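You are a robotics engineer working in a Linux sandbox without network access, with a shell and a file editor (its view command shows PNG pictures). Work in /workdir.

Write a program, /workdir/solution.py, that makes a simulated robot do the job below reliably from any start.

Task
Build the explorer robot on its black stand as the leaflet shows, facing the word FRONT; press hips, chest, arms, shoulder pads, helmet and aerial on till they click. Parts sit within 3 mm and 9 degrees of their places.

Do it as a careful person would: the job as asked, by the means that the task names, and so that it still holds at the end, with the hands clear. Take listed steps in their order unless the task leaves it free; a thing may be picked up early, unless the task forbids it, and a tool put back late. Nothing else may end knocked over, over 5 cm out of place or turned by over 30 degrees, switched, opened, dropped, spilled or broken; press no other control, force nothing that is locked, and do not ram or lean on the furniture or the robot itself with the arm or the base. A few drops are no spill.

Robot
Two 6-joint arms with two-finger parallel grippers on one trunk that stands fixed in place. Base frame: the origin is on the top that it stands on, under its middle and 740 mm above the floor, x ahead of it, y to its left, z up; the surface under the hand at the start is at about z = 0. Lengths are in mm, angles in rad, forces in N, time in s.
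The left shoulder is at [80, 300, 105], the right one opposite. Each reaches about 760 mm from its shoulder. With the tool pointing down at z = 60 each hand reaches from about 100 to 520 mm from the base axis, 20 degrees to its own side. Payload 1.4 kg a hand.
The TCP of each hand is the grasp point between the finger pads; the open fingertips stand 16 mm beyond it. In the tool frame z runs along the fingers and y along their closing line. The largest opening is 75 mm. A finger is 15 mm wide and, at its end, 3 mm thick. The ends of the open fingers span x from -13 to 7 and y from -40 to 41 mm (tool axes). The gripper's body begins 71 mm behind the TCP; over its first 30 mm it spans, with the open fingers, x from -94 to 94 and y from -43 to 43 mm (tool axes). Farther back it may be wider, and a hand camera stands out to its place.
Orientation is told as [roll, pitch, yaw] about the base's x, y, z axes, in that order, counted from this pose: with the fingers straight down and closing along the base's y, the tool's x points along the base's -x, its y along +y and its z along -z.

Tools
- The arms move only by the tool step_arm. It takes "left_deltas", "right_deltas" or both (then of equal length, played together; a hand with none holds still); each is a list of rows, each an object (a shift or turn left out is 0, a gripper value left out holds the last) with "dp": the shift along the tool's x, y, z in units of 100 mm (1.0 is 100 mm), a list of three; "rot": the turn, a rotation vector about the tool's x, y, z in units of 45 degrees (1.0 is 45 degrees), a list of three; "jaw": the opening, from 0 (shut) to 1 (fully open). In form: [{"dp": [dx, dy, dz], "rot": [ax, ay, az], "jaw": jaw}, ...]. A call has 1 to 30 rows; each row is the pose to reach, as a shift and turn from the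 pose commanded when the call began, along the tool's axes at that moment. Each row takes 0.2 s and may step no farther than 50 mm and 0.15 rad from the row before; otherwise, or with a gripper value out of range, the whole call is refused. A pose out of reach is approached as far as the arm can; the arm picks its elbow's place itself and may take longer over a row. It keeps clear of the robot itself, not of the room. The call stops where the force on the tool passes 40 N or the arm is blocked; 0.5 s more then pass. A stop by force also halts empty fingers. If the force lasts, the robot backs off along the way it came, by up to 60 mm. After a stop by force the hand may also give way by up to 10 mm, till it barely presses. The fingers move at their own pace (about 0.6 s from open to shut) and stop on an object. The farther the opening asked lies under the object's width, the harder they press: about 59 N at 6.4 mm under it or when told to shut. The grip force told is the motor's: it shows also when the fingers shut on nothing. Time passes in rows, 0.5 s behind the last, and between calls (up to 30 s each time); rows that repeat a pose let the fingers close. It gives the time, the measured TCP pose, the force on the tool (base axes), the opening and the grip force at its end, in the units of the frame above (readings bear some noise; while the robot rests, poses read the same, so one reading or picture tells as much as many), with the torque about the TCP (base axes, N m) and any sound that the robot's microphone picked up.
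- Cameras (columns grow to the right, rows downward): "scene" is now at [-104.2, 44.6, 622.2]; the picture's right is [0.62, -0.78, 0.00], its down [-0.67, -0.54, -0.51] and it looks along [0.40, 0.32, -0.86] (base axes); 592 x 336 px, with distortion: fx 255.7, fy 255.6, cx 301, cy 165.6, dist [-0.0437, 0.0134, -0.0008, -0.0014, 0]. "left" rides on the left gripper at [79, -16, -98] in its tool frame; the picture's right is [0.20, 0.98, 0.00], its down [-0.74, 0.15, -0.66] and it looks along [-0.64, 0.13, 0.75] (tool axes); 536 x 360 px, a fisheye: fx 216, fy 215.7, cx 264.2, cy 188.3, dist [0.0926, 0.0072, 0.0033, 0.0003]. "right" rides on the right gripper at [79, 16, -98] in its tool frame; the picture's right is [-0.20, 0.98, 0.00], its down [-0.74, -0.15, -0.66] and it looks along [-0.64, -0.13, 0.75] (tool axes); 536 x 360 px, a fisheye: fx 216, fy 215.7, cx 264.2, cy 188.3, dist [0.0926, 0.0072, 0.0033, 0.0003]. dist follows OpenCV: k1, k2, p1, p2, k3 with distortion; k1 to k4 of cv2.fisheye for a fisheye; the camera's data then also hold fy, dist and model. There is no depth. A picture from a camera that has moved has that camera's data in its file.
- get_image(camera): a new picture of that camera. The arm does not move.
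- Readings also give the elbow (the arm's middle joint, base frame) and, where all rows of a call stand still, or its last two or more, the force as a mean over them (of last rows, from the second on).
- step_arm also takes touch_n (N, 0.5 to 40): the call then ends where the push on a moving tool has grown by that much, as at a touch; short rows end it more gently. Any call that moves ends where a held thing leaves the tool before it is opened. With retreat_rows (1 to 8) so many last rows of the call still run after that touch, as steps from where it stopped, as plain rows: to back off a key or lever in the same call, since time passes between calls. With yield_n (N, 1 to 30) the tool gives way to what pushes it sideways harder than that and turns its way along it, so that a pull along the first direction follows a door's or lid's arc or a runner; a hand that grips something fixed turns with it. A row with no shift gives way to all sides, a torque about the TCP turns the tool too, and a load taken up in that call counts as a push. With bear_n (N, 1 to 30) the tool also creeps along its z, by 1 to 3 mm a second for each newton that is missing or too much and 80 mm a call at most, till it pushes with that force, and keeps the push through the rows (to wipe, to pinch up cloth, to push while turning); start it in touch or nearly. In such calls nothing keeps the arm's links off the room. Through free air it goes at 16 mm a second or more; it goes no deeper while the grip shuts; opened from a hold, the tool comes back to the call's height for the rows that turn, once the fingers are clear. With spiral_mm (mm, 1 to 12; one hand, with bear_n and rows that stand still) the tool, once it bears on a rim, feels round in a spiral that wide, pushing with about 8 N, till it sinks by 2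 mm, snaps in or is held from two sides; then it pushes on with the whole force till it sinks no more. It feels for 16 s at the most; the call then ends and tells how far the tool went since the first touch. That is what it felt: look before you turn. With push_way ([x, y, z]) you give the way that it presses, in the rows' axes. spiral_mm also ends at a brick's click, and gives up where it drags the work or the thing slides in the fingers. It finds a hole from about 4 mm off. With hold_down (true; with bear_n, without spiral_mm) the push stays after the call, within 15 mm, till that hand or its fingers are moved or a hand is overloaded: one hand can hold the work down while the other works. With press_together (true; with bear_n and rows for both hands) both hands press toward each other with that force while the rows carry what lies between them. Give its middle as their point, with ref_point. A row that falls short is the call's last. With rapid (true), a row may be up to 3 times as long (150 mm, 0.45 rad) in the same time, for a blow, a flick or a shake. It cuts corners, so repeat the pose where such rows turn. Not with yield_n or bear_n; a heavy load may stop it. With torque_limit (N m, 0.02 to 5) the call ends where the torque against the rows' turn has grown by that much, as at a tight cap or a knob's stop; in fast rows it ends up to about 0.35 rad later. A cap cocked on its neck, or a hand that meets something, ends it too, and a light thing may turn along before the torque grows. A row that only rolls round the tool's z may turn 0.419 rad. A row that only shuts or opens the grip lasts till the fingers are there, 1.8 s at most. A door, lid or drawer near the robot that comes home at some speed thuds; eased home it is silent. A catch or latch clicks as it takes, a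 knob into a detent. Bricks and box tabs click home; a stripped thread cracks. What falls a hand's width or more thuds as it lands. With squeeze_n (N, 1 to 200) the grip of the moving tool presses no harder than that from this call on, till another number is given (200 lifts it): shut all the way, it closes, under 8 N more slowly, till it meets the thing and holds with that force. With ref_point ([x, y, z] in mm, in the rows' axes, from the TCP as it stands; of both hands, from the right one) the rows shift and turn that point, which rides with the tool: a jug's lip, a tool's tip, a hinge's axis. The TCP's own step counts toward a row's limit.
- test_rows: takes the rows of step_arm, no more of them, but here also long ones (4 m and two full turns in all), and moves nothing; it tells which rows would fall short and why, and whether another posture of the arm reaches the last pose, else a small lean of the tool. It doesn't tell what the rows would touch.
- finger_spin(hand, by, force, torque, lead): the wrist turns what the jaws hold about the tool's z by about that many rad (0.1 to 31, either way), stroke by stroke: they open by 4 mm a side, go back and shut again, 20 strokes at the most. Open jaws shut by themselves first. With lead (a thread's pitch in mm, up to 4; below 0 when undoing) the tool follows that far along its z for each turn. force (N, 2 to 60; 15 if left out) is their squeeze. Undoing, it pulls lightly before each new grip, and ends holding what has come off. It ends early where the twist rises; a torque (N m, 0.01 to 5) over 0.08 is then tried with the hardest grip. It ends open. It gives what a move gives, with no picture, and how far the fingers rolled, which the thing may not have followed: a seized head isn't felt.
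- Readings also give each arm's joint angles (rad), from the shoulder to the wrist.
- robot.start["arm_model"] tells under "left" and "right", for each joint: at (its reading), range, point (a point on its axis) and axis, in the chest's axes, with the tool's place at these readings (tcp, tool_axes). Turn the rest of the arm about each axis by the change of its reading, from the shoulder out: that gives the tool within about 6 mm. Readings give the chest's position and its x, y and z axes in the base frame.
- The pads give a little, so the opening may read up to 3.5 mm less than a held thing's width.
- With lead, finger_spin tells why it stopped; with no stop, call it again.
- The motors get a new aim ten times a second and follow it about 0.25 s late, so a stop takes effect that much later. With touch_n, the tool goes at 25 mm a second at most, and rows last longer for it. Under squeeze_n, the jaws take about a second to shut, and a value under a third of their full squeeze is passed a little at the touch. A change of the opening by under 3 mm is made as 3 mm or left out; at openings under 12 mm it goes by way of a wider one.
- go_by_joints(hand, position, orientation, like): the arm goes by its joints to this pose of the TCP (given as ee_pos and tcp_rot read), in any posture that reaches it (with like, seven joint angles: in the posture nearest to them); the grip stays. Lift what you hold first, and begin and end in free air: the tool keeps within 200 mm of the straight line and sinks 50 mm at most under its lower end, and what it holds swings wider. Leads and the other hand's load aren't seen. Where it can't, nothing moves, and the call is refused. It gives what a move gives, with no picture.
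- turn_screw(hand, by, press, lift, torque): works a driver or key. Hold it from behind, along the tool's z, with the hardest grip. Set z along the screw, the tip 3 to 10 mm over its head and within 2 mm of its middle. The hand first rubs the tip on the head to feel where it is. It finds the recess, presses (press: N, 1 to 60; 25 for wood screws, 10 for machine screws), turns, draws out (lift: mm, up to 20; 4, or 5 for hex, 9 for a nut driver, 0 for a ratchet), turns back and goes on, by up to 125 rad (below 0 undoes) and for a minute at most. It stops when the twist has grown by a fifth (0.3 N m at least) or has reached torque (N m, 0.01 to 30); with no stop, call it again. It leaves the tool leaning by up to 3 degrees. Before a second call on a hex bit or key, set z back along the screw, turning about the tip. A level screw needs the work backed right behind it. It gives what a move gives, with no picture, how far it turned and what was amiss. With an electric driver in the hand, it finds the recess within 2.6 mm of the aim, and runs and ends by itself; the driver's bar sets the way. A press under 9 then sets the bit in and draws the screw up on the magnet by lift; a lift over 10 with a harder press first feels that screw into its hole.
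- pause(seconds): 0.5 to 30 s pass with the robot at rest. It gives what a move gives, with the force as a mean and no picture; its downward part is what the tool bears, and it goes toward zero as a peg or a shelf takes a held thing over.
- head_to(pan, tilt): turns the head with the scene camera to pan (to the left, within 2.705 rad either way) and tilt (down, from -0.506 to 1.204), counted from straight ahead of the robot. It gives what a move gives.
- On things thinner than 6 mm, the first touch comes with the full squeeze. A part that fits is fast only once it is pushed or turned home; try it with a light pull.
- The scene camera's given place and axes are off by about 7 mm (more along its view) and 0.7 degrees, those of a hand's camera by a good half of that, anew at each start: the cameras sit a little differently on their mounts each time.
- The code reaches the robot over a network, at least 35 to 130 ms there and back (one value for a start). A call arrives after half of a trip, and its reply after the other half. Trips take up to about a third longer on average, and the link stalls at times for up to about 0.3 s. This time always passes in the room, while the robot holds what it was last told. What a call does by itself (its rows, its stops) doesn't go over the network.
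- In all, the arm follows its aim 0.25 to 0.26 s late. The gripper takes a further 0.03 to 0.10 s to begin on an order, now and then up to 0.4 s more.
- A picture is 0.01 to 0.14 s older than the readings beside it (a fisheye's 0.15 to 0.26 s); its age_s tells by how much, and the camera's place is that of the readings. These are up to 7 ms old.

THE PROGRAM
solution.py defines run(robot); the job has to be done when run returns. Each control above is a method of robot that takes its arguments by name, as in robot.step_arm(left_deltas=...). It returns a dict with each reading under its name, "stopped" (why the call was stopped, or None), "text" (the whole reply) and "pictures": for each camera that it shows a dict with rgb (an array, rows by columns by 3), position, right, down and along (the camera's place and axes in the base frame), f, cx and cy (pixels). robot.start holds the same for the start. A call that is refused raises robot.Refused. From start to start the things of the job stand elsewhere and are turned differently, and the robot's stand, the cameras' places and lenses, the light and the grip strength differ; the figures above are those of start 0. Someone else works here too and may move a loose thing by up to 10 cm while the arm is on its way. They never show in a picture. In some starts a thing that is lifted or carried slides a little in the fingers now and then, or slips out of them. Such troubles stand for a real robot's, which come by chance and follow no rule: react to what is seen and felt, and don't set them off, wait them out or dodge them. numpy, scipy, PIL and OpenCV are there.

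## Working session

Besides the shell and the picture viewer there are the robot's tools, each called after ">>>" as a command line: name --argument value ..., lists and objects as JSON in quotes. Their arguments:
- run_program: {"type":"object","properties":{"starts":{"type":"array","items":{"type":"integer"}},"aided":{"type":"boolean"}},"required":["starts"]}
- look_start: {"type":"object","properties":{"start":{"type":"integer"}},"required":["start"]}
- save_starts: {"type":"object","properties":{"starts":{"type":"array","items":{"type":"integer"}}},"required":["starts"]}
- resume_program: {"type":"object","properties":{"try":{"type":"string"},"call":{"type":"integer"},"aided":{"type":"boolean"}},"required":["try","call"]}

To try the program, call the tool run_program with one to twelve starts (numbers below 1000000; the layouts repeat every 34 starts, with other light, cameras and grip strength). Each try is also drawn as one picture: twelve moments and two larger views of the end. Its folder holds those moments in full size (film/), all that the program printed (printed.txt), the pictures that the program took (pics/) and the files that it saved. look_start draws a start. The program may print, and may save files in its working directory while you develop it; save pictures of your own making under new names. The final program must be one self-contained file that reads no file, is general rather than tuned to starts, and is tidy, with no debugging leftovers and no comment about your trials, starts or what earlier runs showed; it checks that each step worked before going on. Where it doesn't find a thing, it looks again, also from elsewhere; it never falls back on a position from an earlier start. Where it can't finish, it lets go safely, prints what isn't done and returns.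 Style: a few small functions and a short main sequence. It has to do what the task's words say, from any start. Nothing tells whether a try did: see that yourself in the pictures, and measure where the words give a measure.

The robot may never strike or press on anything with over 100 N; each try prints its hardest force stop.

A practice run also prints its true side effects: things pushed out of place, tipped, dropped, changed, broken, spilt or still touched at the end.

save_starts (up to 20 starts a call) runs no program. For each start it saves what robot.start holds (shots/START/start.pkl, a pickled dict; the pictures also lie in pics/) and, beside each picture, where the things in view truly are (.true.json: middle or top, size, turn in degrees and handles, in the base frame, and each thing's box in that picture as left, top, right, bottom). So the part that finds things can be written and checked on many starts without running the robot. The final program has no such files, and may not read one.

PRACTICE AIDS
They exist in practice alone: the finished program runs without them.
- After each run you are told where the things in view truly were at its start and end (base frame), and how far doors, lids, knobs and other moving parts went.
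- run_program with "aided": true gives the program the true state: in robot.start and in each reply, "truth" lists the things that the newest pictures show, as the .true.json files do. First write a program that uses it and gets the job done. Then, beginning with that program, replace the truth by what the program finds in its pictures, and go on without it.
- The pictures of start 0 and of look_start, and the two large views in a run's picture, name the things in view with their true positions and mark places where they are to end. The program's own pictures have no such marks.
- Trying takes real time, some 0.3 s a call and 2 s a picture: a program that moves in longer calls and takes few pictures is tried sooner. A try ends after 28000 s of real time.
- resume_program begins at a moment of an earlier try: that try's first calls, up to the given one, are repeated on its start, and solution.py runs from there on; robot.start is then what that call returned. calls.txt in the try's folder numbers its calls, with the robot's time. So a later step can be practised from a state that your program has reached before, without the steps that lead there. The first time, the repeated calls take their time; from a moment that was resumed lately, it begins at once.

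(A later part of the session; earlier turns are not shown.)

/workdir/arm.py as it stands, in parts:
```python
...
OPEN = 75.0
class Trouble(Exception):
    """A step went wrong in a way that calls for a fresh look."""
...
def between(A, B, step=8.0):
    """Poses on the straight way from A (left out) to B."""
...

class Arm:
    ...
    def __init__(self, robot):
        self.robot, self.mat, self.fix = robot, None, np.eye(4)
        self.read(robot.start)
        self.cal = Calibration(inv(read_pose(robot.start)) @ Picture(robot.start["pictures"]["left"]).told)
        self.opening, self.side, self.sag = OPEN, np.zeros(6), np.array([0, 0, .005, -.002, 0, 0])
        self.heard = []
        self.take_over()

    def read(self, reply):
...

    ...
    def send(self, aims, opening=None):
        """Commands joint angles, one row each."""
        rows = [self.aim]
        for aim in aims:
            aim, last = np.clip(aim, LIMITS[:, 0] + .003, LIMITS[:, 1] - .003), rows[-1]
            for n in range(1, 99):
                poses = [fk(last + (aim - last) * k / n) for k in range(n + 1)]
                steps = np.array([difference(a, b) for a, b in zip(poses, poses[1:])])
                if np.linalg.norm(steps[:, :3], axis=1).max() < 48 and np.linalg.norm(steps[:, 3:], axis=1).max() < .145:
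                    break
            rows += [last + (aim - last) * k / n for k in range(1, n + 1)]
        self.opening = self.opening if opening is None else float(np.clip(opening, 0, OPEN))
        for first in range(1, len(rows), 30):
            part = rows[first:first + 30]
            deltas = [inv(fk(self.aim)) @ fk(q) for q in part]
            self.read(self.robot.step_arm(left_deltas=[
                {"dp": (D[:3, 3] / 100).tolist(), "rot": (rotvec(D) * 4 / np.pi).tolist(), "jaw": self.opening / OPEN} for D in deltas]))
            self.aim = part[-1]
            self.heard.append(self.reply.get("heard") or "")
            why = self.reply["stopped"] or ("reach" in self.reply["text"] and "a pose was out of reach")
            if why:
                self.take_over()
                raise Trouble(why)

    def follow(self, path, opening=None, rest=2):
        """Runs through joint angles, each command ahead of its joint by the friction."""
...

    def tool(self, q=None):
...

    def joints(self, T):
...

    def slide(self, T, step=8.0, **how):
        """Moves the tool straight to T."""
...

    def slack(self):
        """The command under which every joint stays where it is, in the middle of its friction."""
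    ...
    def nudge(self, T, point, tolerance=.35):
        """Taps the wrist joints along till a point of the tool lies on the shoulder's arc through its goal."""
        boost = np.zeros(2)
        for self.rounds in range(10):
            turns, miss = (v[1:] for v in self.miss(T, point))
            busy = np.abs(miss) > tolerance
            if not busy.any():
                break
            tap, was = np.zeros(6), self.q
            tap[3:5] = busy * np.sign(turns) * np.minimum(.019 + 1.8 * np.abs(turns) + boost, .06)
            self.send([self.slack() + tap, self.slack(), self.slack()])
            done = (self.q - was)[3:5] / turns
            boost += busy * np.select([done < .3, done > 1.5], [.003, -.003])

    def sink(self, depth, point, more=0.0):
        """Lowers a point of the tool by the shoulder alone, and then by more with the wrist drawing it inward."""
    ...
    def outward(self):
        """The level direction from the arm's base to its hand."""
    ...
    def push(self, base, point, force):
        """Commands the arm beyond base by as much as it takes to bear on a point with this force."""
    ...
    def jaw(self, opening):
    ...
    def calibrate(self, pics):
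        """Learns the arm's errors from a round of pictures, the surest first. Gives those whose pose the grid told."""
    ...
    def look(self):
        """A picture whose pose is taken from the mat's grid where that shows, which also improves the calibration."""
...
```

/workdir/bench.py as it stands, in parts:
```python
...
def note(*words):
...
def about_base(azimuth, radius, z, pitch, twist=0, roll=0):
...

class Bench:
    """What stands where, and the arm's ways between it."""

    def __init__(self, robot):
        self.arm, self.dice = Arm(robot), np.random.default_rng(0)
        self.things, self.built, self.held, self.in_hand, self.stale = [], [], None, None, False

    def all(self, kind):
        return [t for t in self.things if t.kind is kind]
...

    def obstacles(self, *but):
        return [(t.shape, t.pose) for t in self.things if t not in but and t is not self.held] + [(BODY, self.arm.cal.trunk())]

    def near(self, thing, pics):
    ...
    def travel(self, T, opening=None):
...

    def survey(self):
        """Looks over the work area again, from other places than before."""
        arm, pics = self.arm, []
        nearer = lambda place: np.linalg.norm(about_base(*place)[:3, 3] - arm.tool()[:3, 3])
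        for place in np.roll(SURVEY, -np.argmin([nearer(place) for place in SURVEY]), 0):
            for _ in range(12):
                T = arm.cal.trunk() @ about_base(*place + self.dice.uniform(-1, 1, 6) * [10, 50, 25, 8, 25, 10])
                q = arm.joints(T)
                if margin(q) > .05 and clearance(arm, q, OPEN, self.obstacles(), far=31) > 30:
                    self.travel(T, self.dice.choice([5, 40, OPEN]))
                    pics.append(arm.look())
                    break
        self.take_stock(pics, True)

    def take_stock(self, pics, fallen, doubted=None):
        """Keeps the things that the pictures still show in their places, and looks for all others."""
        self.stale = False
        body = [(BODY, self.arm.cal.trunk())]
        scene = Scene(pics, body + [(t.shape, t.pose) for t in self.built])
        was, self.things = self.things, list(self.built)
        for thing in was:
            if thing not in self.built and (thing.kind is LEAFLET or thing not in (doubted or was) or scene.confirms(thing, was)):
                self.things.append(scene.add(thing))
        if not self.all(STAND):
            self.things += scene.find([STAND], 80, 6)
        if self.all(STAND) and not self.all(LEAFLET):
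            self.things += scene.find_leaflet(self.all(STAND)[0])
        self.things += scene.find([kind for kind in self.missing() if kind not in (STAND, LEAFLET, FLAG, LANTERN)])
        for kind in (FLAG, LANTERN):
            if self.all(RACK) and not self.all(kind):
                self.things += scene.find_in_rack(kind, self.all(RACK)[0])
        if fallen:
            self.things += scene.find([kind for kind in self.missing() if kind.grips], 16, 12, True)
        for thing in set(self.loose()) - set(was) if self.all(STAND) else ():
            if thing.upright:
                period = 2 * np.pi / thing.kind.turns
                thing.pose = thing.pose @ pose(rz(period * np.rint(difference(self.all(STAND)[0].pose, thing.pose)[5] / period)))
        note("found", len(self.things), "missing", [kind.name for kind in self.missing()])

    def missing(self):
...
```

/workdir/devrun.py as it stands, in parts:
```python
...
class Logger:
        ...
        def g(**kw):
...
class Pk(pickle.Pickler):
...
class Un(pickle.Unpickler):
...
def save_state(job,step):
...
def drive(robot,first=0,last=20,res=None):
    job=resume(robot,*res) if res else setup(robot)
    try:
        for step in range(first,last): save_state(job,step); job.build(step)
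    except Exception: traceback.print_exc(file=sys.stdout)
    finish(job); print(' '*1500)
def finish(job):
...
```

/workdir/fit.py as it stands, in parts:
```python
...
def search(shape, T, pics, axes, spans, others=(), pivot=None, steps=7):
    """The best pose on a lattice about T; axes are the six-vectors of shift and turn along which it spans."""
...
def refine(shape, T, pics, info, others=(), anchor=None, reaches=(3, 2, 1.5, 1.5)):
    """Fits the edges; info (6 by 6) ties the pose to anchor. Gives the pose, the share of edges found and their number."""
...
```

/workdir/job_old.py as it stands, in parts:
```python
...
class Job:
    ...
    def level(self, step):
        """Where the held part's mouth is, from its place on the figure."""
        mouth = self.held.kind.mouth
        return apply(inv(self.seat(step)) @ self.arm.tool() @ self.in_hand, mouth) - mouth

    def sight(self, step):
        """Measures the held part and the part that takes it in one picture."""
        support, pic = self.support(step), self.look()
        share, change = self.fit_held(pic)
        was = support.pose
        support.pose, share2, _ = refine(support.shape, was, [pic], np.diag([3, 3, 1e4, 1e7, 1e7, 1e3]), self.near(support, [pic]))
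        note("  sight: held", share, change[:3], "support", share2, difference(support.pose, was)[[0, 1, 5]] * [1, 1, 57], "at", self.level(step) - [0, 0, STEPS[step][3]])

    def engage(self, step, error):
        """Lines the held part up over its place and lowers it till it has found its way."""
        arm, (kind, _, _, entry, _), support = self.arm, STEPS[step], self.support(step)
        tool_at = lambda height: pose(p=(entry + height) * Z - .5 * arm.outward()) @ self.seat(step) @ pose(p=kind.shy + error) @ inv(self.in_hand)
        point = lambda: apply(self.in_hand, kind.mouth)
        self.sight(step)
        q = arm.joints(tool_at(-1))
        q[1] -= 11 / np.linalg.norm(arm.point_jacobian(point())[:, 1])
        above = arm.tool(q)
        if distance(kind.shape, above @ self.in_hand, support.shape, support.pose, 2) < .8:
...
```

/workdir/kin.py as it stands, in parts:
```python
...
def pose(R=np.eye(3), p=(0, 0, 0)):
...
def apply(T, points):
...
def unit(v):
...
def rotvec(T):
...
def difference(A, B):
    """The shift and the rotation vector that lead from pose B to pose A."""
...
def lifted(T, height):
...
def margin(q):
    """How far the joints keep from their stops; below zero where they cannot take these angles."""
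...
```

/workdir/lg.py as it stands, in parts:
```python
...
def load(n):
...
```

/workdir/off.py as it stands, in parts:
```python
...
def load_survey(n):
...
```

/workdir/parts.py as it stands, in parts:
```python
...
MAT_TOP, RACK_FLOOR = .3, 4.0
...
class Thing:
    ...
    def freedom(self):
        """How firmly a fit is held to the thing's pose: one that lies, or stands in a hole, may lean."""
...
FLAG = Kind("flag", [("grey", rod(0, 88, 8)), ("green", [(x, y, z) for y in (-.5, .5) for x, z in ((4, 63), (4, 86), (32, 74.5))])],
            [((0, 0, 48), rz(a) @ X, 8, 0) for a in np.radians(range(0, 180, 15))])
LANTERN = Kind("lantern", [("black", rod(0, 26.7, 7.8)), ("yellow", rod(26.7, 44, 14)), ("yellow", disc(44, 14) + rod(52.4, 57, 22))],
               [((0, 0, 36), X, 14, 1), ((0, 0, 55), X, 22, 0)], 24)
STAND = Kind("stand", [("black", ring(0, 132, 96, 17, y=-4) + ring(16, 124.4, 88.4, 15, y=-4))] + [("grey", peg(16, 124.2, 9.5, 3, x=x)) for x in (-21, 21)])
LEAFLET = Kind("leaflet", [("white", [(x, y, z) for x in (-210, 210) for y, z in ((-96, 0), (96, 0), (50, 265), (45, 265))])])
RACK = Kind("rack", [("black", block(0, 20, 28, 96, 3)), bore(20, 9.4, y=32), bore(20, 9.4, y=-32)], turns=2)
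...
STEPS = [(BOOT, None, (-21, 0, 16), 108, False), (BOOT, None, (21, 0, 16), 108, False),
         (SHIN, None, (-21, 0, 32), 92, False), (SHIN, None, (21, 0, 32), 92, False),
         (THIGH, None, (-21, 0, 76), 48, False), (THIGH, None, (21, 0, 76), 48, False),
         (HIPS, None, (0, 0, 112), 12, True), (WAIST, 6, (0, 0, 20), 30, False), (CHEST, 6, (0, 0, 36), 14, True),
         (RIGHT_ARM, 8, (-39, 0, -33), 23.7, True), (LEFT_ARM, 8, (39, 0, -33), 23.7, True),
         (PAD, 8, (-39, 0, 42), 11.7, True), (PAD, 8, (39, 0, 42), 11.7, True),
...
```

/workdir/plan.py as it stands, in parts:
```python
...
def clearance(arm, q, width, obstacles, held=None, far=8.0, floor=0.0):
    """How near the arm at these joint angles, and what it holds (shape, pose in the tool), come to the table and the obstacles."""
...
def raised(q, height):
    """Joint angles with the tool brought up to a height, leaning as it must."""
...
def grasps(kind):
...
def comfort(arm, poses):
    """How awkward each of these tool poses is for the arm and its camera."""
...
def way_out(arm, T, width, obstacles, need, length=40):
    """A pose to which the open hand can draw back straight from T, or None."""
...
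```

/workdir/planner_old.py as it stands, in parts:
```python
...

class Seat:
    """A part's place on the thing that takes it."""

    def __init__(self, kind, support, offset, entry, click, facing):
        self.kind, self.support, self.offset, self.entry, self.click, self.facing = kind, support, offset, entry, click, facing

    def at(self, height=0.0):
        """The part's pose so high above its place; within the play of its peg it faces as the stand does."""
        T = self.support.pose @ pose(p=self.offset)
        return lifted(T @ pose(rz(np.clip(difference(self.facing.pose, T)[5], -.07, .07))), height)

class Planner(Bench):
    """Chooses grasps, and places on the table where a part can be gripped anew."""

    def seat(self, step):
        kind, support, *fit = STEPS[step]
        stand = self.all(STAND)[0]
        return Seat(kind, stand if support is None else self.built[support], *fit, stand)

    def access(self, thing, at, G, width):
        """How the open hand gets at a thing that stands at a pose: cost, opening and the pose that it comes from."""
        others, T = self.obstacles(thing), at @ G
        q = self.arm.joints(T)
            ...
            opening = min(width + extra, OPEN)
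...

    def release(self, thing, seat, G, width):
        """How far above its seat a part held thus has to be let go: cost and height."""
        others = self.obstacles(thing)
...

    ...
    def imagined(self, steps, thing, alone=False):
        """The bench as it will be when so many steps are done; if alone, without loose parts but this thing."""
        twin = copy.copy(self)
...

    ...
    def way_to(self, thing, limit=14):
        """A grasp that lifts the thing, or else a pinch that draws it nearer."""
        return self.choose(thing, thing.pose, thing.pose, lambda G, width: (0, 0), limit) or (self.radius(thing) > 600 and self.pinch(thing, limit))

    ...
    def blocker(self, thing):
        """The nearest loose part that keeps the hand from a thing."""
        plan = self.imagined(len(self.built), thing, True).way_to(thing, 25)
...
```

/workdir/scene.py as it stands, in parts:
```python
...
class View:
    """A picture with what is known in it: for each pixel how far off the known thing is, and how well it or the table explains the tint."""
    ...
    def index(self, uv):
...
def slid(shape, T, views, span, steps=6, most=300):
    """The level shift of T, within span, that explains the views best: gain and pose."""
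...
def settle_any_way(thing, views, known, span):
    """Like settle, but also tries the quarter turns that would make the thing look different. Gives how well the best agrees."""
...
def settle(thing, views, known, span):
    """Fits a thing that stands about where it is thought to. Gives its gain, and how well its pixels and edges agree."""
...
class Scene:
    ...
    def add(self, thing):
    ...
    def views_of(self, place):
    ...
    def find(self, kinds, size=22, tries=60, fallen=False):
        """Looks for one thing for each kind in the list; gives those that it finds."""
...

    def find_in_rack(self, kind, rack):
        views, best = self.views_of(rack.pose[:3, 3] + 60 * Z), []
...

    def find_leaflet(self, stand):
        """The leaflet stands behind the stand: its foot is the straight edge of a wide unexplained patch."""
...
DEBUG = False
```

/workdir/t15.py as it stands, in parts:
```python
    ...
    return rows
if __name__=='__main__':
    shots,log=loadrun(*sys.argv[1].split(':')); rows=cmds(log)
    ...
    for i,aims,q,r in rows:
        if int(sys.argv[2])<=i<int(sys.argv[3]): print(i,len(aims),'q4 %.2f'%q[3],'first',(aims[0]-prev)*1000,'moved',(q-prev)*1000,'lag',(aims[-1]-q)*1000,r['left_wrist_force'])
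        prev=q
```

```bash
cd /workdir; ls -t /tmp/bash_jobs.*/ | head -3; d=$(ls -td /tmp/bash_jobs.*/* | sed -n 2p); ls -la $d; grep -c handholds plan.py
```

```text
9bdc76ddaaf5
09ea488d2ed9
total 20
drwx------ 2 agent agent 4096 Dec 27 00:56 .
drwx------ 4 agent agent 4096 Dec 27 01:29 ..
-rw-r--r-- 1 agent agent    5 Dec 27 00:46 pid
-rw-r--r-- 1 agent agent    4 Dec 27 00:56 rc
-rw-r--r-- 1 agent agent    0 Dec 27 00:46 stderr
-rw-r--r-- 1 agent agent    0 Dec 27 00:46 stdout
-rw-r--r-- 1 agent agent  311 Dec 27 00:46 waiter
0
```

```bash
cd /workdir; git init -q . 2>/dev/null; cat > planner.py <<'E'
from bench import *

Plan = namedtuple("Plan", "cost first last width opening before ending goal")

def cheapest_chain(costs):
    """Costs are by pose (the start, the end, then any places on the table) and grasp. Gives the cost of the best way
    from start to end, and its pairs of pose and grasp. If there are places, it leads over one to three of them."""
    to_go, layers, ways = costs[1], [], []
    for _ in range(3 if len(costs) > 2 else 1):
        if len(costs) > 2:
            leaving = costs[2:] + to_go
            arriving = costs[2:] + leaving.min(1)[:, None] + 10
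            layers.insert(0, (arriving.argmin(0), leaving.argmin(1)))
            to_go = arriving.min(0)
        k = (costs[0] + to_go).argmin()
        total, way = costs[0, k] + to_go[k], [(0, k)]
        for place_of, grasp_from in layers:
            n = place_of[k]
            way += [(n + 2, k), (n + 2, grasp_from[n])]
            k = grasp_from[n]
        ways.append((total, way + [(1, k)]))
    return min(ways)

class Planner(Bench):
    """Chooses grasps, and places on the table where a part can be gripped anew."""

    def access(self, thing, at, G, width):
        """How the open hand gets at a thing that stands at a pose: cost, opening and the pose that it comes from."""
        others, T = self.obstacles(thing), at @ G
        q = self.arm.joints(T)
        for extra, need, cost in ((26, 5, 0), (16, 3, 1), (10, 1.5, 4)):
            opening = min(width + extra, OPEN)
            if margin(q) > .04 and clearance(self.arm, q, opening, others, floor=need - 1, far=need + .1) > need:
                before = way_out(self.arm, T, opening, others + [(thing.shape, at)], 1.4)
                if before is not None:
                    return cost, opening, before

    def release(self, thing, seat, G, width):
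        """How far above its seat a part held thus has to be let go: cost and height."""
        others = self.obstacles(thing)
        free = lambda h: clearance(self.arm, self.arm.joints(seat.at(h) @ G), width + 8, others, far=6)
        poses = [seat.at() @ G, seat.at(seat.entry + 20) @ G, seat.at(seat.entry + 20) @ seat.kind.lean @ G]
        if comfort(self.arm, np.array(poses)).max() == np.inf or free(seat.entry) < 2:
            return None
        for height in range(0, 1 if seat.click else min(53, int(seat.entry) - 6), 4):
            gap = free(height)
            if gap > (4 if height > 8 else 1.5) and way_out(self.arm, seat.at(height) @ G, width + 8, others, 1.4) is not None:
                return height / 15 + (6 - gap), height

    def choose(self, thing, end, finish, limit, places=()):
        """The first move of the best way that brings a thing to the pose end, where finish(G, width) has to agree to the grasp."""
        holds, spins, poses = grasps(thing.kind), thing.kind.spins, [thing.pose, end, *places]
        plain = np.array([g.G for g in holds])
        costs = np.array([[comfort(self.arm, T @ S @ plain) for S in spins] for T in poses], np.float32)
        costs += [g.drawback / 2 for g in holds]
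        costs[1] *= 2 if places else 1
        least, found = costs.min(1), {}
        while len(found) < 4000:
            total, way = cheapest_chain(least)
            way = [(n, costs[n, :, k].argmin(), k) for n, k in way]
            unchecked = [link for link in way[-1:] + way if link not in found]
            if total > limit:
                return None
            if not unchecked:
                (_, i, k), (n, j, _) = way[:2]
                return Plan(total, spins[i] @ plain[k], spins[j] @ plain[k], holds[k].width, *found[way[0]][1:], found[way[1]][1], poses[n])
            n, i, k = link = unchecked[0]
            G, width = spins[i] @ plain[k], holds[k].width
            found[link] = holds[k].fits and (finish(G, width) if n == 1 else self.access(thing, poses[n], G, width))
            costs[link if holds[k].fits else (..., k)] += found[link][0] - (1 if places else .2) if found[link] else np.inf
            least[:, k] = costs[:, :, k].min(1)

    def plan_mount(self, thing, seat, limit=50):
        return self.choose(thing, seat.at(seat.entry), lambda G, width: self.release(thing, seat, G, width), limit)

    def plan_move(self, thing, goal, limit=50):
        return self.choose(thing, goal, lambda G, width: self.access(thing, goal, G, width), limit)

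    def plan_regrasp(self, thing, limit=120):
        """The move to a place on the table from which the thing will be easier to mount."""
        later, places = self.imagined(self.turn_of(thing), thing), self.places(thing)
        seat = later.seat()
        return places and self.choose(thing, seat.at(seat.entry), lambda G, width: later.release(thing, seat, G, width), limit, places)

    def spots(self, thing):
        """A few free places in front of the arm, the roomiest and handiest first."""
        trunk, found, spots = self.arm.cal.trunk(), [], []
        for radius, azimuth in itertools.product(range(170, 460, 35), range(-45, 44, 8)):
            p = np.r_[apply(trunk, about_base(azimuth, radius, 0, 0)[:3, 3])[:2], MAT_TOP]
            column = p + [[0, 0, z] for z in (5, 30, 60, 120, 160)]
            room = min(shape.gap(T, column).min() for shape, T in self.obstacles(thing)) - thing.shape.radius
            if room > 8:
                found.append((min(room, 60) / 15 - abs(radius - 270) / 60 - abs(azimuth) / 20, tuple(p)))
        for _, spot in sorted(found, reverse=True):
            if all(np.linalg.norm(np.subtract(spot, other)) > 60 for other in spots):
                spots.append(spot)
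        return spots[:4]

    def places(self, thing):
        """Poses in which the thing could be set down; one that stands is kept standing."""
        kind, spots = thing.kind, self.spots(thing)
        rests = [T for T, lean in kind.rests if (lean > .15 if T[2, 2] > .99 else lean > .11 and not thing.upright)][:8]
        return [pose(rz(yaw), spot) @ pose(p=-apply(T, kind.shape.middle) * [1, 1, 0]) @ T for spot in spots for T in rests
                for yaw in np.radians(np.arange(0, 360 / (kind.turns if T[2, 2] > .99 else 1), 20))]

    def imagined(self, steps, thing, alone=False):
        """The bench as it will be when so many steps are done; if alone, without loose parts but this thing."""
        twin = copy.copy(self)
        twin.things, twin.built = list(self.things), list(self.built)
        while len(twin.built) < steps:
            part = Thing(twin.seat().kind, twin.seat().at())
            used = [t for t in twin.loose() if t.kind is part.kind and t is not thing][:1]
            twin.things = [t for t in twin.things if t not in used] + [part]
            twin.built.append(part)
        twin.things = [t for t in twin.things if not alone or t is thing or t not in twin.loose()]
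        return twin

    def turn_of(self, thing):
        return next(k for k in range(len(self.built), len(STEPS)) if STEPS[k][0] is thing.kind)

    def bearing(self, point):
        """Azimuth (degrees) and distance of a point from the arm's base."""
        x, y, _ = apply(inv(self.arm.cal.trunk()), point) - BASE
        return np.degrees(np.arctan2(y, x)), np.hypot(x, y)

    def radius(self, thing):
        return self.bearing(thing.middle)[1]

    def way_to(self, thing, limit=14):
        """A grasp that lifts the thing, or else a pinch that draws it nearer."""
        return self.choose(thing, thing.pose, lambda G, width: (0, 0), limit) or (self.radius(thing) > 450 and self.pinch(thing, limit))

    def pinches(self, thing):
        """Tool poses, up to the very end of the arm's reach, that catch some of a thing between the fingertips."""
        x, y, _ = thing.middle - apply(self.arm.cal.trunk(), BASE)
        filling, found = apply(thing.pose, thing.kind.inside), []
        for slant, lean, twist, height in itertools.product((0, -7, 7, -14, 14), range(44, 68, 3), range(0, -36, -5), range(8, 34, 3)):
            R = tool(np.degrees(np.arctan2(y, x)) + slant, lean) @ rz(np.radians(twist))
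            poses = np.array([pose(R, thing.middle * [1, 1, 0] + height * Z - R @ [1, 0, 14.7])] * 17)
            poses[:, :3, 3] += np.outer(range(10, -24, -2), unit(R[:, 2] * [1, 1, 0]))
            for T in poses[ik(inv(self.arm.cal.trunk()) @ poses)[:, 2] - self.arm.cal.x[2] > .38][:1]:
                local = apply(inv(T), filling)
                caught = local[(np.abs(local[:, 0]) < 4.5) & (np.abs(local[:, 2] - 3) < 10)]
                if len(caught) > 30:
                    low, high = np.percentile(caught, [3, 97], axis=0)
                    cost = max(0, 15 - (high - low)[2]) + 12 * abs(R[2, 1]) + max(0, 8 - (high - low)[0]) + abs(slant) / 14
                    found.append((cost, T @ pose(p=Y * (low + high)[1] / 2), (high - low)[1]))
        return sorted(found, key=lambda option: option[0])

    def pinch(self, thing, limit):
        """The best free pinch; the plan's last pose is where the tool draws the thing to."""
        arm = self.arm
        free = lambda q, opening, others, need: margin(q) > .05 and clearance(arm, q, opening, others, far=need + .1, floor=need - 2) > need
        for cost, T, width in self.pinches(thing):
            if cost < limit and width < OPEN - 20 and free(arm.joints(T), width + 20, self.obstacles(), 2):
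                way = between(T, pose(p=-140 * unit(T[:3, 2] * [1, 1, 0])) @ T, 14.1)
                way = list(itertools.takewhile(lambda U: free(arm.joints(lifted(U, 2)), width + 20, self.obstacles(thing), 4), way))
                before = way_out(arm, T, width + 20, self.obstacles(), 2)
                if before is not None and len(way) > 4:
                    return Plan(cost, inv(thing.pose) @ T, inv(thing.pose) @ way[-2], width, width + 20, before, None, None)

    def blocker(self, thing):
        """The nearest loose part that keeps the hand from a thing."""
        plan = self.imagined(len(self.built), thing, True).way_to(thing, 25)
        poses = [thing.pose @ plan.first, thing.pose @ plan.last, plan.before] if plan else []
        blockers = [t for t in self.loose() if t is not thing
                    and any(clearance(self.arm, self.arm.joints(T), plan.opening, [(t.shape, t.pose)], floor=20) < 6 for T in poses)]
        return min(blockers, key=self.radius, default=None)
E
cat > job.py <<'E'
from planner import *

class Handler(Planner):
    """Picking parts up, putting them down, and bringing them within easy reach."""

    def measure(self, thing, span=6):
        """Fits a thing that stands about where it is thought to in a new picture; tells if it is there."""
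        pic, was = self.look(), thing.pose
        others = self.near(thing, [pic])
        quality = settle_any_way(thing, [View(pic, others)], others, span)
        note("  seen", thing.kind.name, quality, difference(thing.pose, was) * [1, 1, 1, 57, 57, 57])
        thing.pose = thing.pose if quality > .06 else was
        return quality > .06

    def approach(self, thing, planner):
        """Brings the open hand before a thing and measures it from there, till the plan holds for where it truly is."""
        for _ in range(3):
            plan, was = planner(), thing.pose
            if not plan:
                raise Trouble(f"there is no way to grip the {thing.kind.name}")
            note("  plan", plan.cost, "w", plan.width, "lean", np.degrees(np.arctan2(-plan.before[2, 0], -plan.before[2, 2])))
            self.travel(plan.before, plan.opening)
            if not self.measure(thing) or self.stale:
                raise Trouble(f"the {thing.kind.name} or a part near it is not where it was")
            if np.abs(difference(thing.pose, was) / [5, 5, 5, .15, .15, .15]).max() < 1:
                return plan
        raise Trouble(f"the {thing.kind.name} cannot be measured")

    def grip(self, thing, planner):
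        arm, plan = self.arm, self.approach(thing, planner)
        arm.slide(thing.pose @ plan.first)
        arm.jaw(plan.width - 7)
        if not arm.holds() or abs(arm.width + 1 - plan.width) > 3.5:
            raise Trouble(f"the grip on the {thing.kind.name} is wrong")
        pic = self.look()
        was, y = thing.pose, unit(pic.tool[:3, 1] * [1, 1, 0])
        info, ahead = thing.freedom.copy(), np.cross(y, Z)
        info[:3, :3] += 8 * np.outer(ahead, ahead)
        thing.pose = pose(p=y * ((pic.tool - was @ plan.first)[:3, 3] @ y)) @ was
        thing.pose, share, _ = refine(thing.shape, thing.pose, [pic], info, self.near(thing, [pic]))
        self.held, self.in_hand = thing, inv(pic.tool) @ thing.pose @ plan.first @ inv(plan.last)
        note("  gripped", arm.width - plan.width, "share", share, "in hand", difference(self.in_hand, inv(plan.last)) * [1, 1, 1, 57, 57, 57])
        return plan

    def lift(self):
        self.arm.slide(lifted(self.arm.tool(), 45 if self.held.pose[2, 3] > 2 and self.held.upright else 25))

    def fit_held(self, pic):
        """Measures anew where the held part lies in the hand; it may have slid down or swung between the fingers."""
        shape, T = self.held.shape, pic.tool @ self.in_hand
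        self.held.pose, others, hinge = T, self.near(self.held, [pic]), pic.tool[:3, 1]
        ray = unit(apply(T, shape.middle) - pic.pose[:3, 3])
        firm, loose = np.diag([1, 1, 1, 1e5, 1e5, 1e5]), np.diag([.1, .1, .1, 1e5, 1e5, 1e5])
        firm[:3, :3] += 100 * np.outer(ray, ray)
        loose[:3, :3] += 3 * np.outer(ray, ray)
        loose[3:, 3:] -= (1e5 - 30) * np.outer(hinge, hinge)
        U, share, _ = refine(shape, T, [pic], firm, others)
        V = search(shape, T, [pic], np.array([np.r_[Z, 0 * Z], np.r_[0 * Z, hinge]]), (10, .25), others, pic.tool[:3, 3], 12)
        V, better, _ = refine(shape, V, [pic], loose, others)
        if better > 1.25 * share:
            note("  SLID", share, better, difference(V, T) * [1, 1, 1, 57, 57, 57])
            U, share = V, better
        self.held.pose, self.in_hand = U, inv(pic.tool) @ U
        pic.blockers = pic.blockers + [(shape, U)]
        if share < .08:
            raise Trouble(f"the {self.held.kind.name} has shifted in the hand")
        return share

    def let_go(self, T, opening):
        arm, thing = self.arm, self.held
        thing.pose, self.held = T, None
        arm.send([arm.aim] * 2, opening)
        self.draw_back(thing)

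    def draw_back(self, *touched):
        arm = self.arm
        for need in (1.4, 0, -2):
            out = way_out(arm, arm.tool(), arm.width, self.obstacles(*touched * (need < 1)), need)
            if out is not None:
                return arm.slide(out)
        arm.follow([raised(arm.q, fk(arm.q)[2, 3] + 40)])

    def put_down(self, goal, opening):
        self.arm.slide(lifted(goal, -1.5) @ inv(self.in_hand), 4)
        self.let_go(goal, opening)

    def move(self, thing, goal):
        plan = self.grip(thing, lambda: self.plan_move(thing, goal))
        self.lift()
        self.travel(lifted(goal, 18) @ inv(self.in_hand))
        self.fit_held(self.look())
        self.put_down(goal, plan.ending)
        if not self.measure(thing):
            raise Trouble(f"the {thing.kind.name} does not stand where it was put")

    def set_aside(self):
        """Puts the held part down wherever that is easiest."""
        thing, G = self.held, inv(self.in_hand)
        places = self.places(thing) or self.places(Thing(thing.kind, pose(rx(1))))
        for k in np.argsort(comfort(self.arm, np.reshape(places, (-1, 4, 4)) @ G))[:60]:
            access = self.access(thing, places[k], G, self.arm.width)
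            if access:
                self.travel(lifted(places[k], 18) @ G)
                return self.put_down(places[k], access[1])
        raise Trouble(f"there is no place for the {thing.kind.name}")

    def drag(self, thing, plan):
        """Draws a thing nearer by a pinch, and finds it again."""
        arm = self.arm
        self.travel(plan.before, plan.opening)
        self.look()
        if self.stale:
            raise Trouble(f"the {thing.kind.name} or a part near it is not where it was")
        first, last = thing.pose @ plan.first, thing.pose @ plan.last
        arm.slide(first, 6)
        arm.jaw(0)
        note("  pinch", thing.kind.name, plan.cost, "tilt", first[2, 1], "tip z", apply(first, [1, 0, 14.7])[2], plan.width, arm.width, "by", np.linalg.norm((last - first)[:3, 3]))
        arm.slide(lifted(last, 5))
        arm.slide(last)
        arm.jaw(plan.opening)
        thing.pose = last @ inv(plan.first)
        self.draw_back(thing)
        self.take_stock(self.look_at(thing.middle), True, [thing])
        if self.missing():
            raise Trouble(f"the {thing.kind.name} is not where it was drawn to")

    def look_at(self, place):
        """Two pictures of a place, from the left and from the right."""
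        (azimuth, radius), pics = self.bearing(place), []
        for side in (-1, 1):
            for _ in range(200):
                shift, back, up, lean = self.dice.uniform((3, 10, 20, 0), (14, 130, 140, 45))
                T = self.arm.cal.trunk() @ about_base(azimuth + side * shift, max(radius - back, 130), place[2] + up, lean)
                q = self.arm.joints(T)
                if (margin(q) > .05 and q[2] > .4 and unit(apply(inv(T @ LENS), place))[2] > .85
                        and clearance(self.arm, q, OPEN, self.obstacles(), far=26) > 25):
                    self.travel(T, OPEN)
                    pics.append(self.look())
                    break
        return pics

    def fetch(self, thing, depth=0):
        """One move that helps to get a thing to a handy place: its own, or that of a part in the way. Tells if there was one."""
        plan = self.way_to(thing)
        blocker = None if plan or depth > 2 else self.blocker(thing)
        if blocker and self.fetch(blocker, depth + 1):
            return True
        plan = plan or self.way_to(thing, 25)
        if plan and plan.goal is None:
            self.drag(thing, plan)
        elif plan and (plan := self.plan_regrasp(thing)):
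            self.move(thing, plan.goal)
        return bool(plan)

    def look_ahead(self):
        """Once the legs are on, fetches the far parts before the growing figure stands in the arm's way."""
        step = len(self.built)
        for kind, *_ in STEPS[step + 1:] if step > 5 else ():
            for _ in range(8):
                far = [t for t in self.loose() if t.kind is kind and self.radius(t) > 470 and (
                    self.turn_of(t) > 9 and (step > 8 or self.way_to(t, 10)) or not self.imagined(step + 1, t, True).way_to(t, 10))]
                if not (far and self.fetch(far[0])):
                    break

class Job(Handler):
    """Mounting the parts, step by step."""

    def level(self, seat):
        """Where the held part's mouth is, from its place on the figure."""
        return apply(inv(seat.at()) @ self.arm.tool() @ self.in_hand, seat.kind.mouth) - seat.kind.mouth

    def sight(self, seat):
        """Measures the held part and the part that takes it in one picture."""
        support, pic = seat.support, self.look()
        share = self.fit_held(pic)
        was = support.pose
        support.pose, share2, _ = refine(support.shape, was, [pic], np.diag([3, 3, 1e4, 1e7, 1e7, 1e3]), self.near(support, [pic]))
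        note("  S", share, share2, difference(support.pose, was)[[0, 1, 5]] * [1, 1, 57], "at", self.level(seat) - [0, 0, seat.entry],
             "rot", rotvec(inv(seat.at()) @ self.arm.tool() @ self.in_hand) * 57)

    def engage(self, seat, error):
        """Lines the held part up over its place and lowers it till it has found its way."""
        arm, kind, entry = self.arm, seat.kind, seat.entry
        goal = lambda: pose(p=-.5 * arm.outward()) @ seat.at(entry - 1) @ pose(p=error) @ kind.lean @ inv(self.in_hand)
        point = lambda: apply(self.in_hand, kind.mouth)
        height = lambda: self.level(seat)[2] - entry
        self.sight(seat)
        q = arm.joints(goal())
        q[1] -= 11 / np.linalg.norm(jac(arm.q, point())[:3, 1])
        above = arm.tool(q)
        arm.slide(above, 5)
        arm.nudge(above, point(), .8)
        if height() > 6:
            arm.sink(height() - 4, point())
        for _ in range(3):
            self.sight(seat)
            miss = arm.miss(goal(), point())[1]
            note("    miss", miss, arm.rounds)
            if np.abs(miss[1:]).max() < .55:
                break
            arm.nudge(goal(), point())
        arm.sink(height() + 3, point(), 4)
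        note("  engaged", self.level(seat) - [0, 0, entry], np.array(arm.reply["left_wrist_force"]))
        if height() > -4 or arm.reply["left_wrist_force"][2] > 3:
            base, out = arm.slack(), arm.outward()
            for sideways in (-out, np.cross(Z, out), out, -np.cross(Z, out), 0 * out):
                arm.push(base, point(), 2 * sideways - 5 * Z)
                if height() < -min(7, entry - 2):
                    break
            arm.send([arm.slack()] * 2)
            note("  coaxed", sideways, self.level(seat) - [0, 0, entry], np.array(arm.reply["left_wrist_force"]))
        return height() < -4

    def thread(self, seat):
        """Carries the held part to its peg or hole and gets it started there."""
        self.lift()
        self.travel(seat.at(seat.entry + 20) @ seat.kind.lean @ inv(self.in_hand))
        for error in np.array([(0, 0, 0), (0, 0, 0), (1.2, -1.2, 0), (-1.2, 1.2, 0), (1.2, 1.2, 0), (-1.2, -1.2, 0)]):
            if self.engage(seat, error):
                return
            self.arm.slide(lifted(self.arm.tool(), 18), 5)
        raise Trouble(f"the {seat.kind.name} does not find its place")

    def press(self, seat):
        """Presses the held part down, harder and harder, till it clicks."""
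        arm = self.arm
        base, point = arm.aim.copy(), apply(self.in_hand, seat.kind.mouth)
        for force in (12, 19, 26, 32, 38, 44):
            if self.clicked():
                break
            arm.push(base, point, -force * Z)
        note("  press", force, self.level(seat), np.array(arm.reply["left_wrist_force"]), self.clicked(), "rot", rotvec(inv(seat.at()) @ self.arm.tool() @ self.in_hand) * 57)
        arm.send([base] * 2)

    def clicked(self):
        """Whether as many clicks have been heard as are due with the present step."""
        return self.arm.clicks >= sum(step[-1] for step in STEPS[:len(self.built) + 1])

    def mount(self, thing, seat):
        arm, started = self.arm, seat.height_of(thing) is not None
        plan = self.grip(thing, lambda: self.plan_mount(thing, seat))
        if not started:
            self.thread(seat)
        top = min(self.level(seat)[2], seat.entry - 7)
        for height in np.linspace(top, plan.ending, int(abs(top - plan.ending) / 40) + 2)[1:]:
            arm.slide(pose(p=-.8 * arm.outward()) @ seat.at(height) @ inv(self.in_hand), 6)
            note("  down", self.level(seat), np.array(arm.reply["left_wrist_force"]), "rot", rotvec(inv(seat.at()) @ self.arm.tool() @ self.in_hand) * 57)
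        if seat.click:
            self.press(seat)
        self.let_go(seat.at(), plan.width + 8)
        self.check(thing, seat)

    def check(self, thing, seat):
        """Looks whether a part sits in its place; if so, the step is done."""
        pic = self.look()
        others = self.near(thing, [pic])
        T = search(thing.shape, seat.at(), [pic], np.eye(6)[[2]], [12], others, steps=12)
        T, share, _ = refine(thing.shape, T, [pic], np.diag([3, 3, .1, 1e4, 1e4, 30]), others)
        off = difference(T, seat.at())
        note("  mounted", share, off * [1, 1, 1, 57, 57, 57])
        thing.pose = seat.at(off[2] * (off[2] > 2.5)) @ pose(rz(off[5] * (not thing.kind.round)))
        if share < .08 or off[2] > 2.5 or not self.clicked():
            raise Trouble(f"the {thing.kind.name} is not home")
        self.built.append(thing)

    def build(self):
        """Mounts the next part, fetching it first if it cannot be mounted from where it is."""
        self.look_ahead()
        for limit in (12, 16, 16, 20, 30, 30, 30, 30):
            seat = self.seat()
            parts = [t for t in self.loose() if t.kind is seat.kind]
            options = [(self.plan_mount(t, seat, limit), t) for t in [t for t in parts if seat.height_of(t) is not None] or parts]
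            if not options:
                raise Trouble(f"no {seat.kind.name} is to be seen")
            plan, thing = min(options, key=lambda o: o[0].cost if o[0] else 99 - o[1].upright)
            if plan:
                return self.mount(thing, seat)
            if seat.height_of(thing) is None:
                self.fetch(thing)
        raise Trouble(f"the {seat.kind.name} cannot be brought to its place")

    def free_hand(self):
        arm, thing, seat = self.arm, self.held, self.seat()
        if thing and arm.holds():
            thing.pose = arm.tool() @ self.in_hand
            if seat.height_of(thing) is None:
                arm.slide(lifted(arm.tool(), 20))
                return self.set_aside()
            return self.let_go(thing.pose, arm.width + 9)
        if thing:
            self.things.remove(thing)
            self.held = None
        arm.jaw(max(arm.opening, arm.width + 12))
        self.draw_back(*self.things)

    def recover(self):
        """Frees the hand and looks at everything anew, the place of the next part too."""
        seat = self.all(STAND) and self.seat()
        self.free_hand()
        self.survey(self.look_at(apply(seat.at(seat.entry / 2), seat.kind.shape.middle)) if seat else [])
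        for thing in self.all(seat.kind) if seat else ():
            if thing not in self.built and (seat.height_of(thing) or 9) < 2.5 and self.clicked():
                thing.pose = seat.at()
                return self.built.append(thing)

    def complete(self, step):
        """Does one step of the leaflet, trying again after any trouble. Tells whether it is done."""
        for attempt in range(10):
            try:
                if attempt or self.stale or self.missing():
                    self.recover()
                if len(self.built) == step:
                    self.build()
                return True
            except Trouble as trouble:
                print(f"step {step + 1}: {trouble}")
        return False
E
python - <<'E'
def sub(f,a,b,n=1):
    s=open(f).read(); assert a in s,(f,a); open(f,'w').write(s.replace(a,b,n))
sub('arm.py','''            if not busy.any():''','''            if not busy.any() or boost.max() > .013:''')
sub('arm.py','self.heard = []','self.clicks = 0')
sub('arm.py','''self.heard.append(self.reply.get("heard") or "")''','''self.clicks += "snap" in (self.reply.get("heard") or "")''')
sub('devrun.py','''        for step in range(first,last): save_state(job,step); job.build(step)''','''        for step in range(first,last):
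            save_state(job,step)
            if not job.complete(step): break''')
sub('bench.py','''class Bench:''','''class Seat:
    """A part's place on the thing that takes it."""

    def __init__(self, kind, support, offset, entry, click, facing):
        self.kind, self.support, self.offset, self.entry, self.click, self.facing = kind, support, offset, entry, click, facing

    def at(self, height=0.0):
        """The part's pose so high above its place; within the play of its peg it faces as the stand does."""
        T = self.support.pose @ pose(p=self.offset)
        return lifted(T @ pose(rz(np.clip(difference(self.facing.pose, T)[5], -.07, .07))), height)

    def height_of(self, thing):
        """How high above this place a thing is that has started on its peg or in its hole; else None."""
        x, y, z = apply(inv(self.at()) @ thing.pose, self.kind.mouth) - self.kind.mouth
        return z if thing.kind is self.kind and thing.upright and np.hypot(x, y) < 5 and -15 < z < self.entry - 3 else None

class Bench:''')
sub('bench.py','''    def obstacles(self''','''    def seat(self):
        """The place of the next part."""
        kind, support, *fit = STEPS[len(self.built)]
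        stand = self.all(STAND)[0]
        return Seat(kind, stand if support is None else self.built[support], *fit, stand)

    def obstacles(self''')
sub('bench.py','''    def survey(self):
        """Looks over the work area again, from other places than before."""
        arm, pics = self.arm, []''','''    def survey(self, pics):
        """Looks over the work area again, from other places than before, adding to these pictures."""
        arm = self.arm''')
sub('bench.py','''        self.things += scene.find([kind for kind in self.missing() if kind not in (STAND, LEAFLET, FLAG, LANTERN)])
        for kind in (FLAG, LANTERN):
            if self.all(RACK) and not self.all(kind):
                self.things += scene.find_in_rack(kind, self.all(RACK)[0])
''','''        if fallen and self.all(STAND) and (seat := self.seat()).kind in self.missing():
            self.things += scene.find_among(seat.kind, [seat.at(height) for height in np.arange(0, seat.entry, 3)])
        self.things += scene.find([kind for kind in self.missing() if kind not in (STAND, LEAFLET, FLAG, LANTERN)])
        for rack, kind in itertools.product(self.all(RACK), {FLAG, LANTERN} & set(self.missing())):
            self.things += scene.find_among(kind, [rack.pose @ pose(rz(yaw), (0, y, RACK_FLOOR)) for y in (-32, 32)
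                                                   for yaw in np.radians(np.arange(0, 360 / kind.turns, 15))])
''')
s=open('scene.py').read()
a=s.index('    def find_in_rack'); b=s.index('    def find_leaflet')
s=s[:a]+'''    def find_among(self, kind, poses):
        """Looks for a thing that can only have about one of these poses."""
        views = self.views_of(np.mean([apply(T, kind.shape.middle) for T in poses], 0))
        thing = Thing(kind, max(poses, key=lambda T: slid(kind.shape, T, views, 2, 1, 600)[0]) if views else None)
        quality = settle(thing, views, self.known, 1)[1] if views else 0
        if DEBUG: print('   ', kind.name, round(quality, 3))
        return [self.add(thing)] if quality > .06 else []

'''+s[b:]
open('scene.py','w').write(s)
E
cat > t10.py <<'E'
from off import *
import glob
lean=lambda T:round(np.degrees(np.arctan2(-T[2,0],-T[2,2])))
class Dry(Job):
    def move(s,thing,goal):
        p=s.plan_move(thing,goal); print('  ',len(s.built),'move',thing.kind.name,goal[:2,3].round(),'up',goal[2,:3].round(1),'cost %.1f'%p.cost,'w',p.width,'lean',lean(thing.pose@p.first),lean(goal@p.last)); thing.pose=goal
    def drag(s,thing,p):
        print('  ',len(s.built),'drag',thing.kind.name,'r %.0f'%s.radius(thing),'cost %.1f tilt %.2f w %.0f'%(p.cost,(thing.pose@p.first)[2,1],p.width),'tip z %.0f'%apply(thing.pose@p.first,[1,0,14.7])[2]); thing.pose=thing.pose@p.last@inv(p.first)
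    def mount(s,thing,seat):
        b=s.plan_mount(thing,seat); T=seat.at()@b.last
        if b.cost>8 or V: print('  ',len(s.built),seat.kind.name,'cost %.1f'%b.cost,'w',b.width,'lean',lean(T),'at',b.last[:3,3].round(),'rel',b.ending,'yaw',round(np.degrees(np.arctan2(T[1,1],T[0,1]))-90))
        thing.pose=seat.at(); s.built.append(thing)
def dry(n):
    f=f'/workdir/dry{n}.pkl'
    if not os.path.exists(f):
        arm,pics=load_survey(n); job=Job.__new__(Job); job.arm=arm; job.things=[]; job.built=[]; job.held=None; job.dice=np.random.default_rng(0)
        job.take_stock(arm.calibrate(pics),False); Pk(open(f,'wb')).dump(job)
    job=Un(open(f,'rb')).load(); job.__class__=Dry; return job
V='-v' in sys.argv
if __name__=='__main__':
  for n in [int(a) for a in sys.argv[1:] if a!='-v']:
    job=dry(n); print('start',n); t0=time.time()
    for step in range(20):
        try: job.build()
        except Trouble as e: print('  FAIL',step,repr(e)); break
    print('  t %.0f'%(time.time()-t0),flush=True)
E
printf 'runs/\nshots/\npics/\nv/\n*.pkl\n__pycache__\nstart0/\n' > .gitignore; git add -A >/dev/null; git -c user.name=a -c user.email=a@b commit -qm wip
export OMP_NUM_THREADS=1; (timeout 560 python t10.py -v 0 > /tmp/a.txt 2>&1; timeout 400 python t10.py 1 2 3 >> /tmp/a.txt 2>&1) & timeout 560 python t10.py 4 5 6 7 > /tmp/b.txt 2>&1; wait; cat /tmp/a.txt /tmp/b.txt
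```

```text
found 23 missing []
start 0
   0 boot cost 5.8 w 28 lean 32 at [ 0. -2. 18.] rel 48 yaw -48
   1 boot cost 5.6 w 28 lean 32 at [ 0. -2. 18.] rel 48 yaw -48
   2 shin cost 3.3 w 28 lean 32 at [ 0. -2. 18.] rel 32 yaw -48
   3 shin cost 3.2 w 28 lean 32 at [ 0. -2. 18.] rel 32 yaw -48
   4 thigh cost -0.0 w 26 lean 32 at [-0. -2. 21.] rel 0 yaw -48
   5 thigh cost -0.0 w 26 lean 32 at [-0. -2. 21.] rel 0 yaw -48
   6 drag helmet r 724 cost 9.2 tilt -0.37 w 21 tip z 25
   6 move helmet [346. 351.] up [0. 0. 1.] cost 7.8 w 32 lean 44 44
   6 move chest [264. 476.] up [0. 0. 1.] cost 0.6 w 38 lean 32 32
   6 drag aerial r 700 cost 16.6 tilt -0.43 w 7 tip z 13
   6 move aerial [244. 313.] up [0. 0. 1.] cost 1.8 w 16 lean 36 36
   6 hips cost 0.8 w 31.6 lean 32 at [ 2. -2. 18.] rel 0 yaw 42
   7 waist cost 3.4 w 26 lean 32 at [ 2. -0. 18.] rel 0 yaw 42
   8 chest cost 0.9 w 38 lean 36 at [ 5. -2. 36.] rel 0 yaw 42
   9 right arm cost 3.4 w 18 lean 36 at [-16.   0.  64.] rel 0 yaw 42
   10 move left arm [379. 516.] up [0. 0. 1.] cost -0.2 w 18 lean 24 24
   10 left arm cost 4.4 w 18 lean 40 at [ 8.  0. 70.] rel 0 yaw 42
   11 shoulder pad cost 2.5 w 28 lean 36 at [ 2. -0. 18.] rel 0 yaw 42
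   12 shoulder pad cost 5.2 w 28 lean 40 at [ 2. -0. 18.] rel 0 yaw 42
   13 backpack cost 3.6 w 59 lean 24 at [ 0.  5. 19.] rel 0 yaw -48
   14 tank cost 0.7 w 16 lean 32 at [-0. -4. 39.] rel 0 yaw -48
   15 tank cost 0.6 w 16 lean 32 at [ 1. -4. 39.] rel 0 yaw -33
   16 helmet cost 1.4 w 32 lean 32 at [ 0. -4. 22.] rel 0 yaw -48
   17 aerial cost 8.6 w 16 lean 48 at [ 6. -0. 20.] rel 0 yaw 42
   18 flag cost 3.0 w 8 lean 24 at [ 3. -1. 55.] rel 0 yaw 27
   19 lantern cost -0.4 w 22 lean 32 at [ 1. -1. 58.] rel 0 yaw 12
  t 28
found 23 missing []
start 1
   9 move right arm [290. 389.] up [0. 0. 1.] cost 0.6 w 18 lean 44 44
   9 drag helmet r 722 cost 4.3 tilt -0.36 w 29 tip z 17
   9 move helmet [337. 498.] up [0. 0. 1.] cost 2.2 w 32 lean 32 32
   9 drag aerial r 688 cost 0.0 tilt -0.00 w 40 tip z 14
   9 drag aerial r 562 cost 0.0 tilt -0.00 w 37 tip z 11
   11 move shoulder pad [324. 354.] up [0. 0. 1.] cost 1.4 w 20 lean 32 32
   12 move shoulder pad [324. 354.] up [0. 0. 1.] cost 7.9 w 20 lean -4 -4
   17 move aerial [324. 354.] up [0. 0. 1.] cost 9.9 w 16 lean -8 -8
   17 aerial cost 8.6 w 16 lean 48 at [ 6. -0. 20.] rel 0 yaw 46
  t 66
found 23 missing []
start 2
   6 drag helmet r 589 cost 0.2 tilt 0.00 w 28 tip z 20
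   6 move helmet [341. 350.] up [0. 0. 1.] cost 0.8 w 32 lean 32 32
   9 drag aerial r 702 cost 4.1 tilt 0.00 w 5 tip z 14
   9 move aerial [299. 455.] up [0. 0. 1.] cost 5.6 w 16 lean 40 40
   10 move left arm [232. 309.] up [0. 0. 1.] cost 1.5 w 18 lean 16 16
   16 move helmet [342. 350.] up [0. 0. 1.] cost -0.2 w 32 lean 32 32
   17 aerial cost 8.7 w 16 lean 48 at [ 6. -0. 20.] rel 0 yaw 43
  t 40
found 23 missing []
start 3
   6 drag helmet r 660 cost 2.5 tilt -0.00 w 27 tip z 23
   6 move helmet [328. 348.] up [0. 0. 1.] cost 11.1 w 32 lean 36 36
   6 move aerial [229. 302.] up [0. 0. 1.] cost 7.9 w 16 lean 44 44
   10 move left arm [324. 533.] up [0. 0. 1.] cost 0.4 w 18 lean 20 20
   12 move shoulder pad [280. 453.] up [0. 0. 1.] cost 1.5 w 28 lean 24 24
   17 aerial cost 8.4 w 16 lean 48 at [ 6. -0. 20.] rel 0 yaw 47
  t 39
found 23 missing []
start 4
   6 drag helmet r 661 cost 2.8 tilt -0.19 w 28 tip z 19
   6 move helmet [314. 377.] up [0. 0. 1.] cost 0.8 w 32 lean 32 32
   6 drag aerial r 697 cost 4.0 tilt 0.00 w 13 tip z 8
   6 move aerial [253. 475.] up [0. 0. 1.] cost 0.9 w 16 lean 32 32
   8 drag chest r 625 cost 1.7 tilt -0.06 w 51 tip z 17
   10 move left arm [501. 445.] up [0. 0. 1.] cost 0.6 w 35 lean 28 28
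   12 move shoulder pad [260. 298.] up [0. 0. 1.] cost 2.3 w 20 lean 36 36
  t 53
found 23 missing []
start 5
   1 boot cost 8.7 w 28 lean 16 at [ 0. -2. 18.] rel 52 yaw -47
   9 drag helmet r 690 cost 0.0 tilt -0.00 w 29 tip z 8
   9 move helmet [311. 354.] up [0. 0. 1.] cost -0.2 w 32 lean 32 32
   9 move right arm [232. 474.] up [0. 0. 1.] cost 5.0 w 18 lean 56 56
   9 drag aerial r 707 cost 3.3 tilt -0.07 w 8 tip z 11
   9 move aerial [207. 337.] up [0. 0. 1.] cost 0.9 w 16 lean 32 32
   10 move left arm [299. 511.] up [0. 0. 1.] cost 0.6 w 35 lean 28 28
   12 move shoulder pad [270. 248.] up [0. 0. 1.] cost 2.4 w 28 lean 32 32
   17 aerial cost 9.7 w 16 lean 52 at [ 6. -0. 19.] rel 0 yaw 43
  t 55
found 23 missing []
start 6
   6 move helmet [328. 392.] up [0. 0. 1.] cost 4.7 w 32 lean 40 40
   9 drag aerial r 698 cost 4.0 tilt -0.00 w 16 tip z 14
   9 move aerial [270. 490.] up [0. 0. 1.] cost 0.9 w 16 lean 32 32
   10 left arm cost 8.1 w 18 lean 24 at [19.  0. 43.] rel 0 yaw 44
  t 37
found 23 missing []
start 7
   6 drag helmet r 640 cost 0.8 tilt -0.00 w 25 tip z 23
   6 move helmet [339. 351.] up [0. 0. 1.] cost -0.2 w 32 lean 32 32
   6 drag aerial r 625 cost 1.0 tilt -0.00 w 42 tip z 14
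   7 move aerial [237. 313.] up [0. 0. 1.] cost 6.2 w 16 lean 40 40
   10 move left arm [277. 466.] up [0. 0. 1.] cost 0.1 w 18 lean 20 20
   12 move shoulder pad [298. 459.] up [0. 0. 1.] cost 1.4 w 20 lean 28 28
   17 aerial cost 8.7 w 16 lean 48 at [ 6. -0. 20.] rel 0 yaw 44
  t 37bash: git: command not found
bash: git: command not found
```

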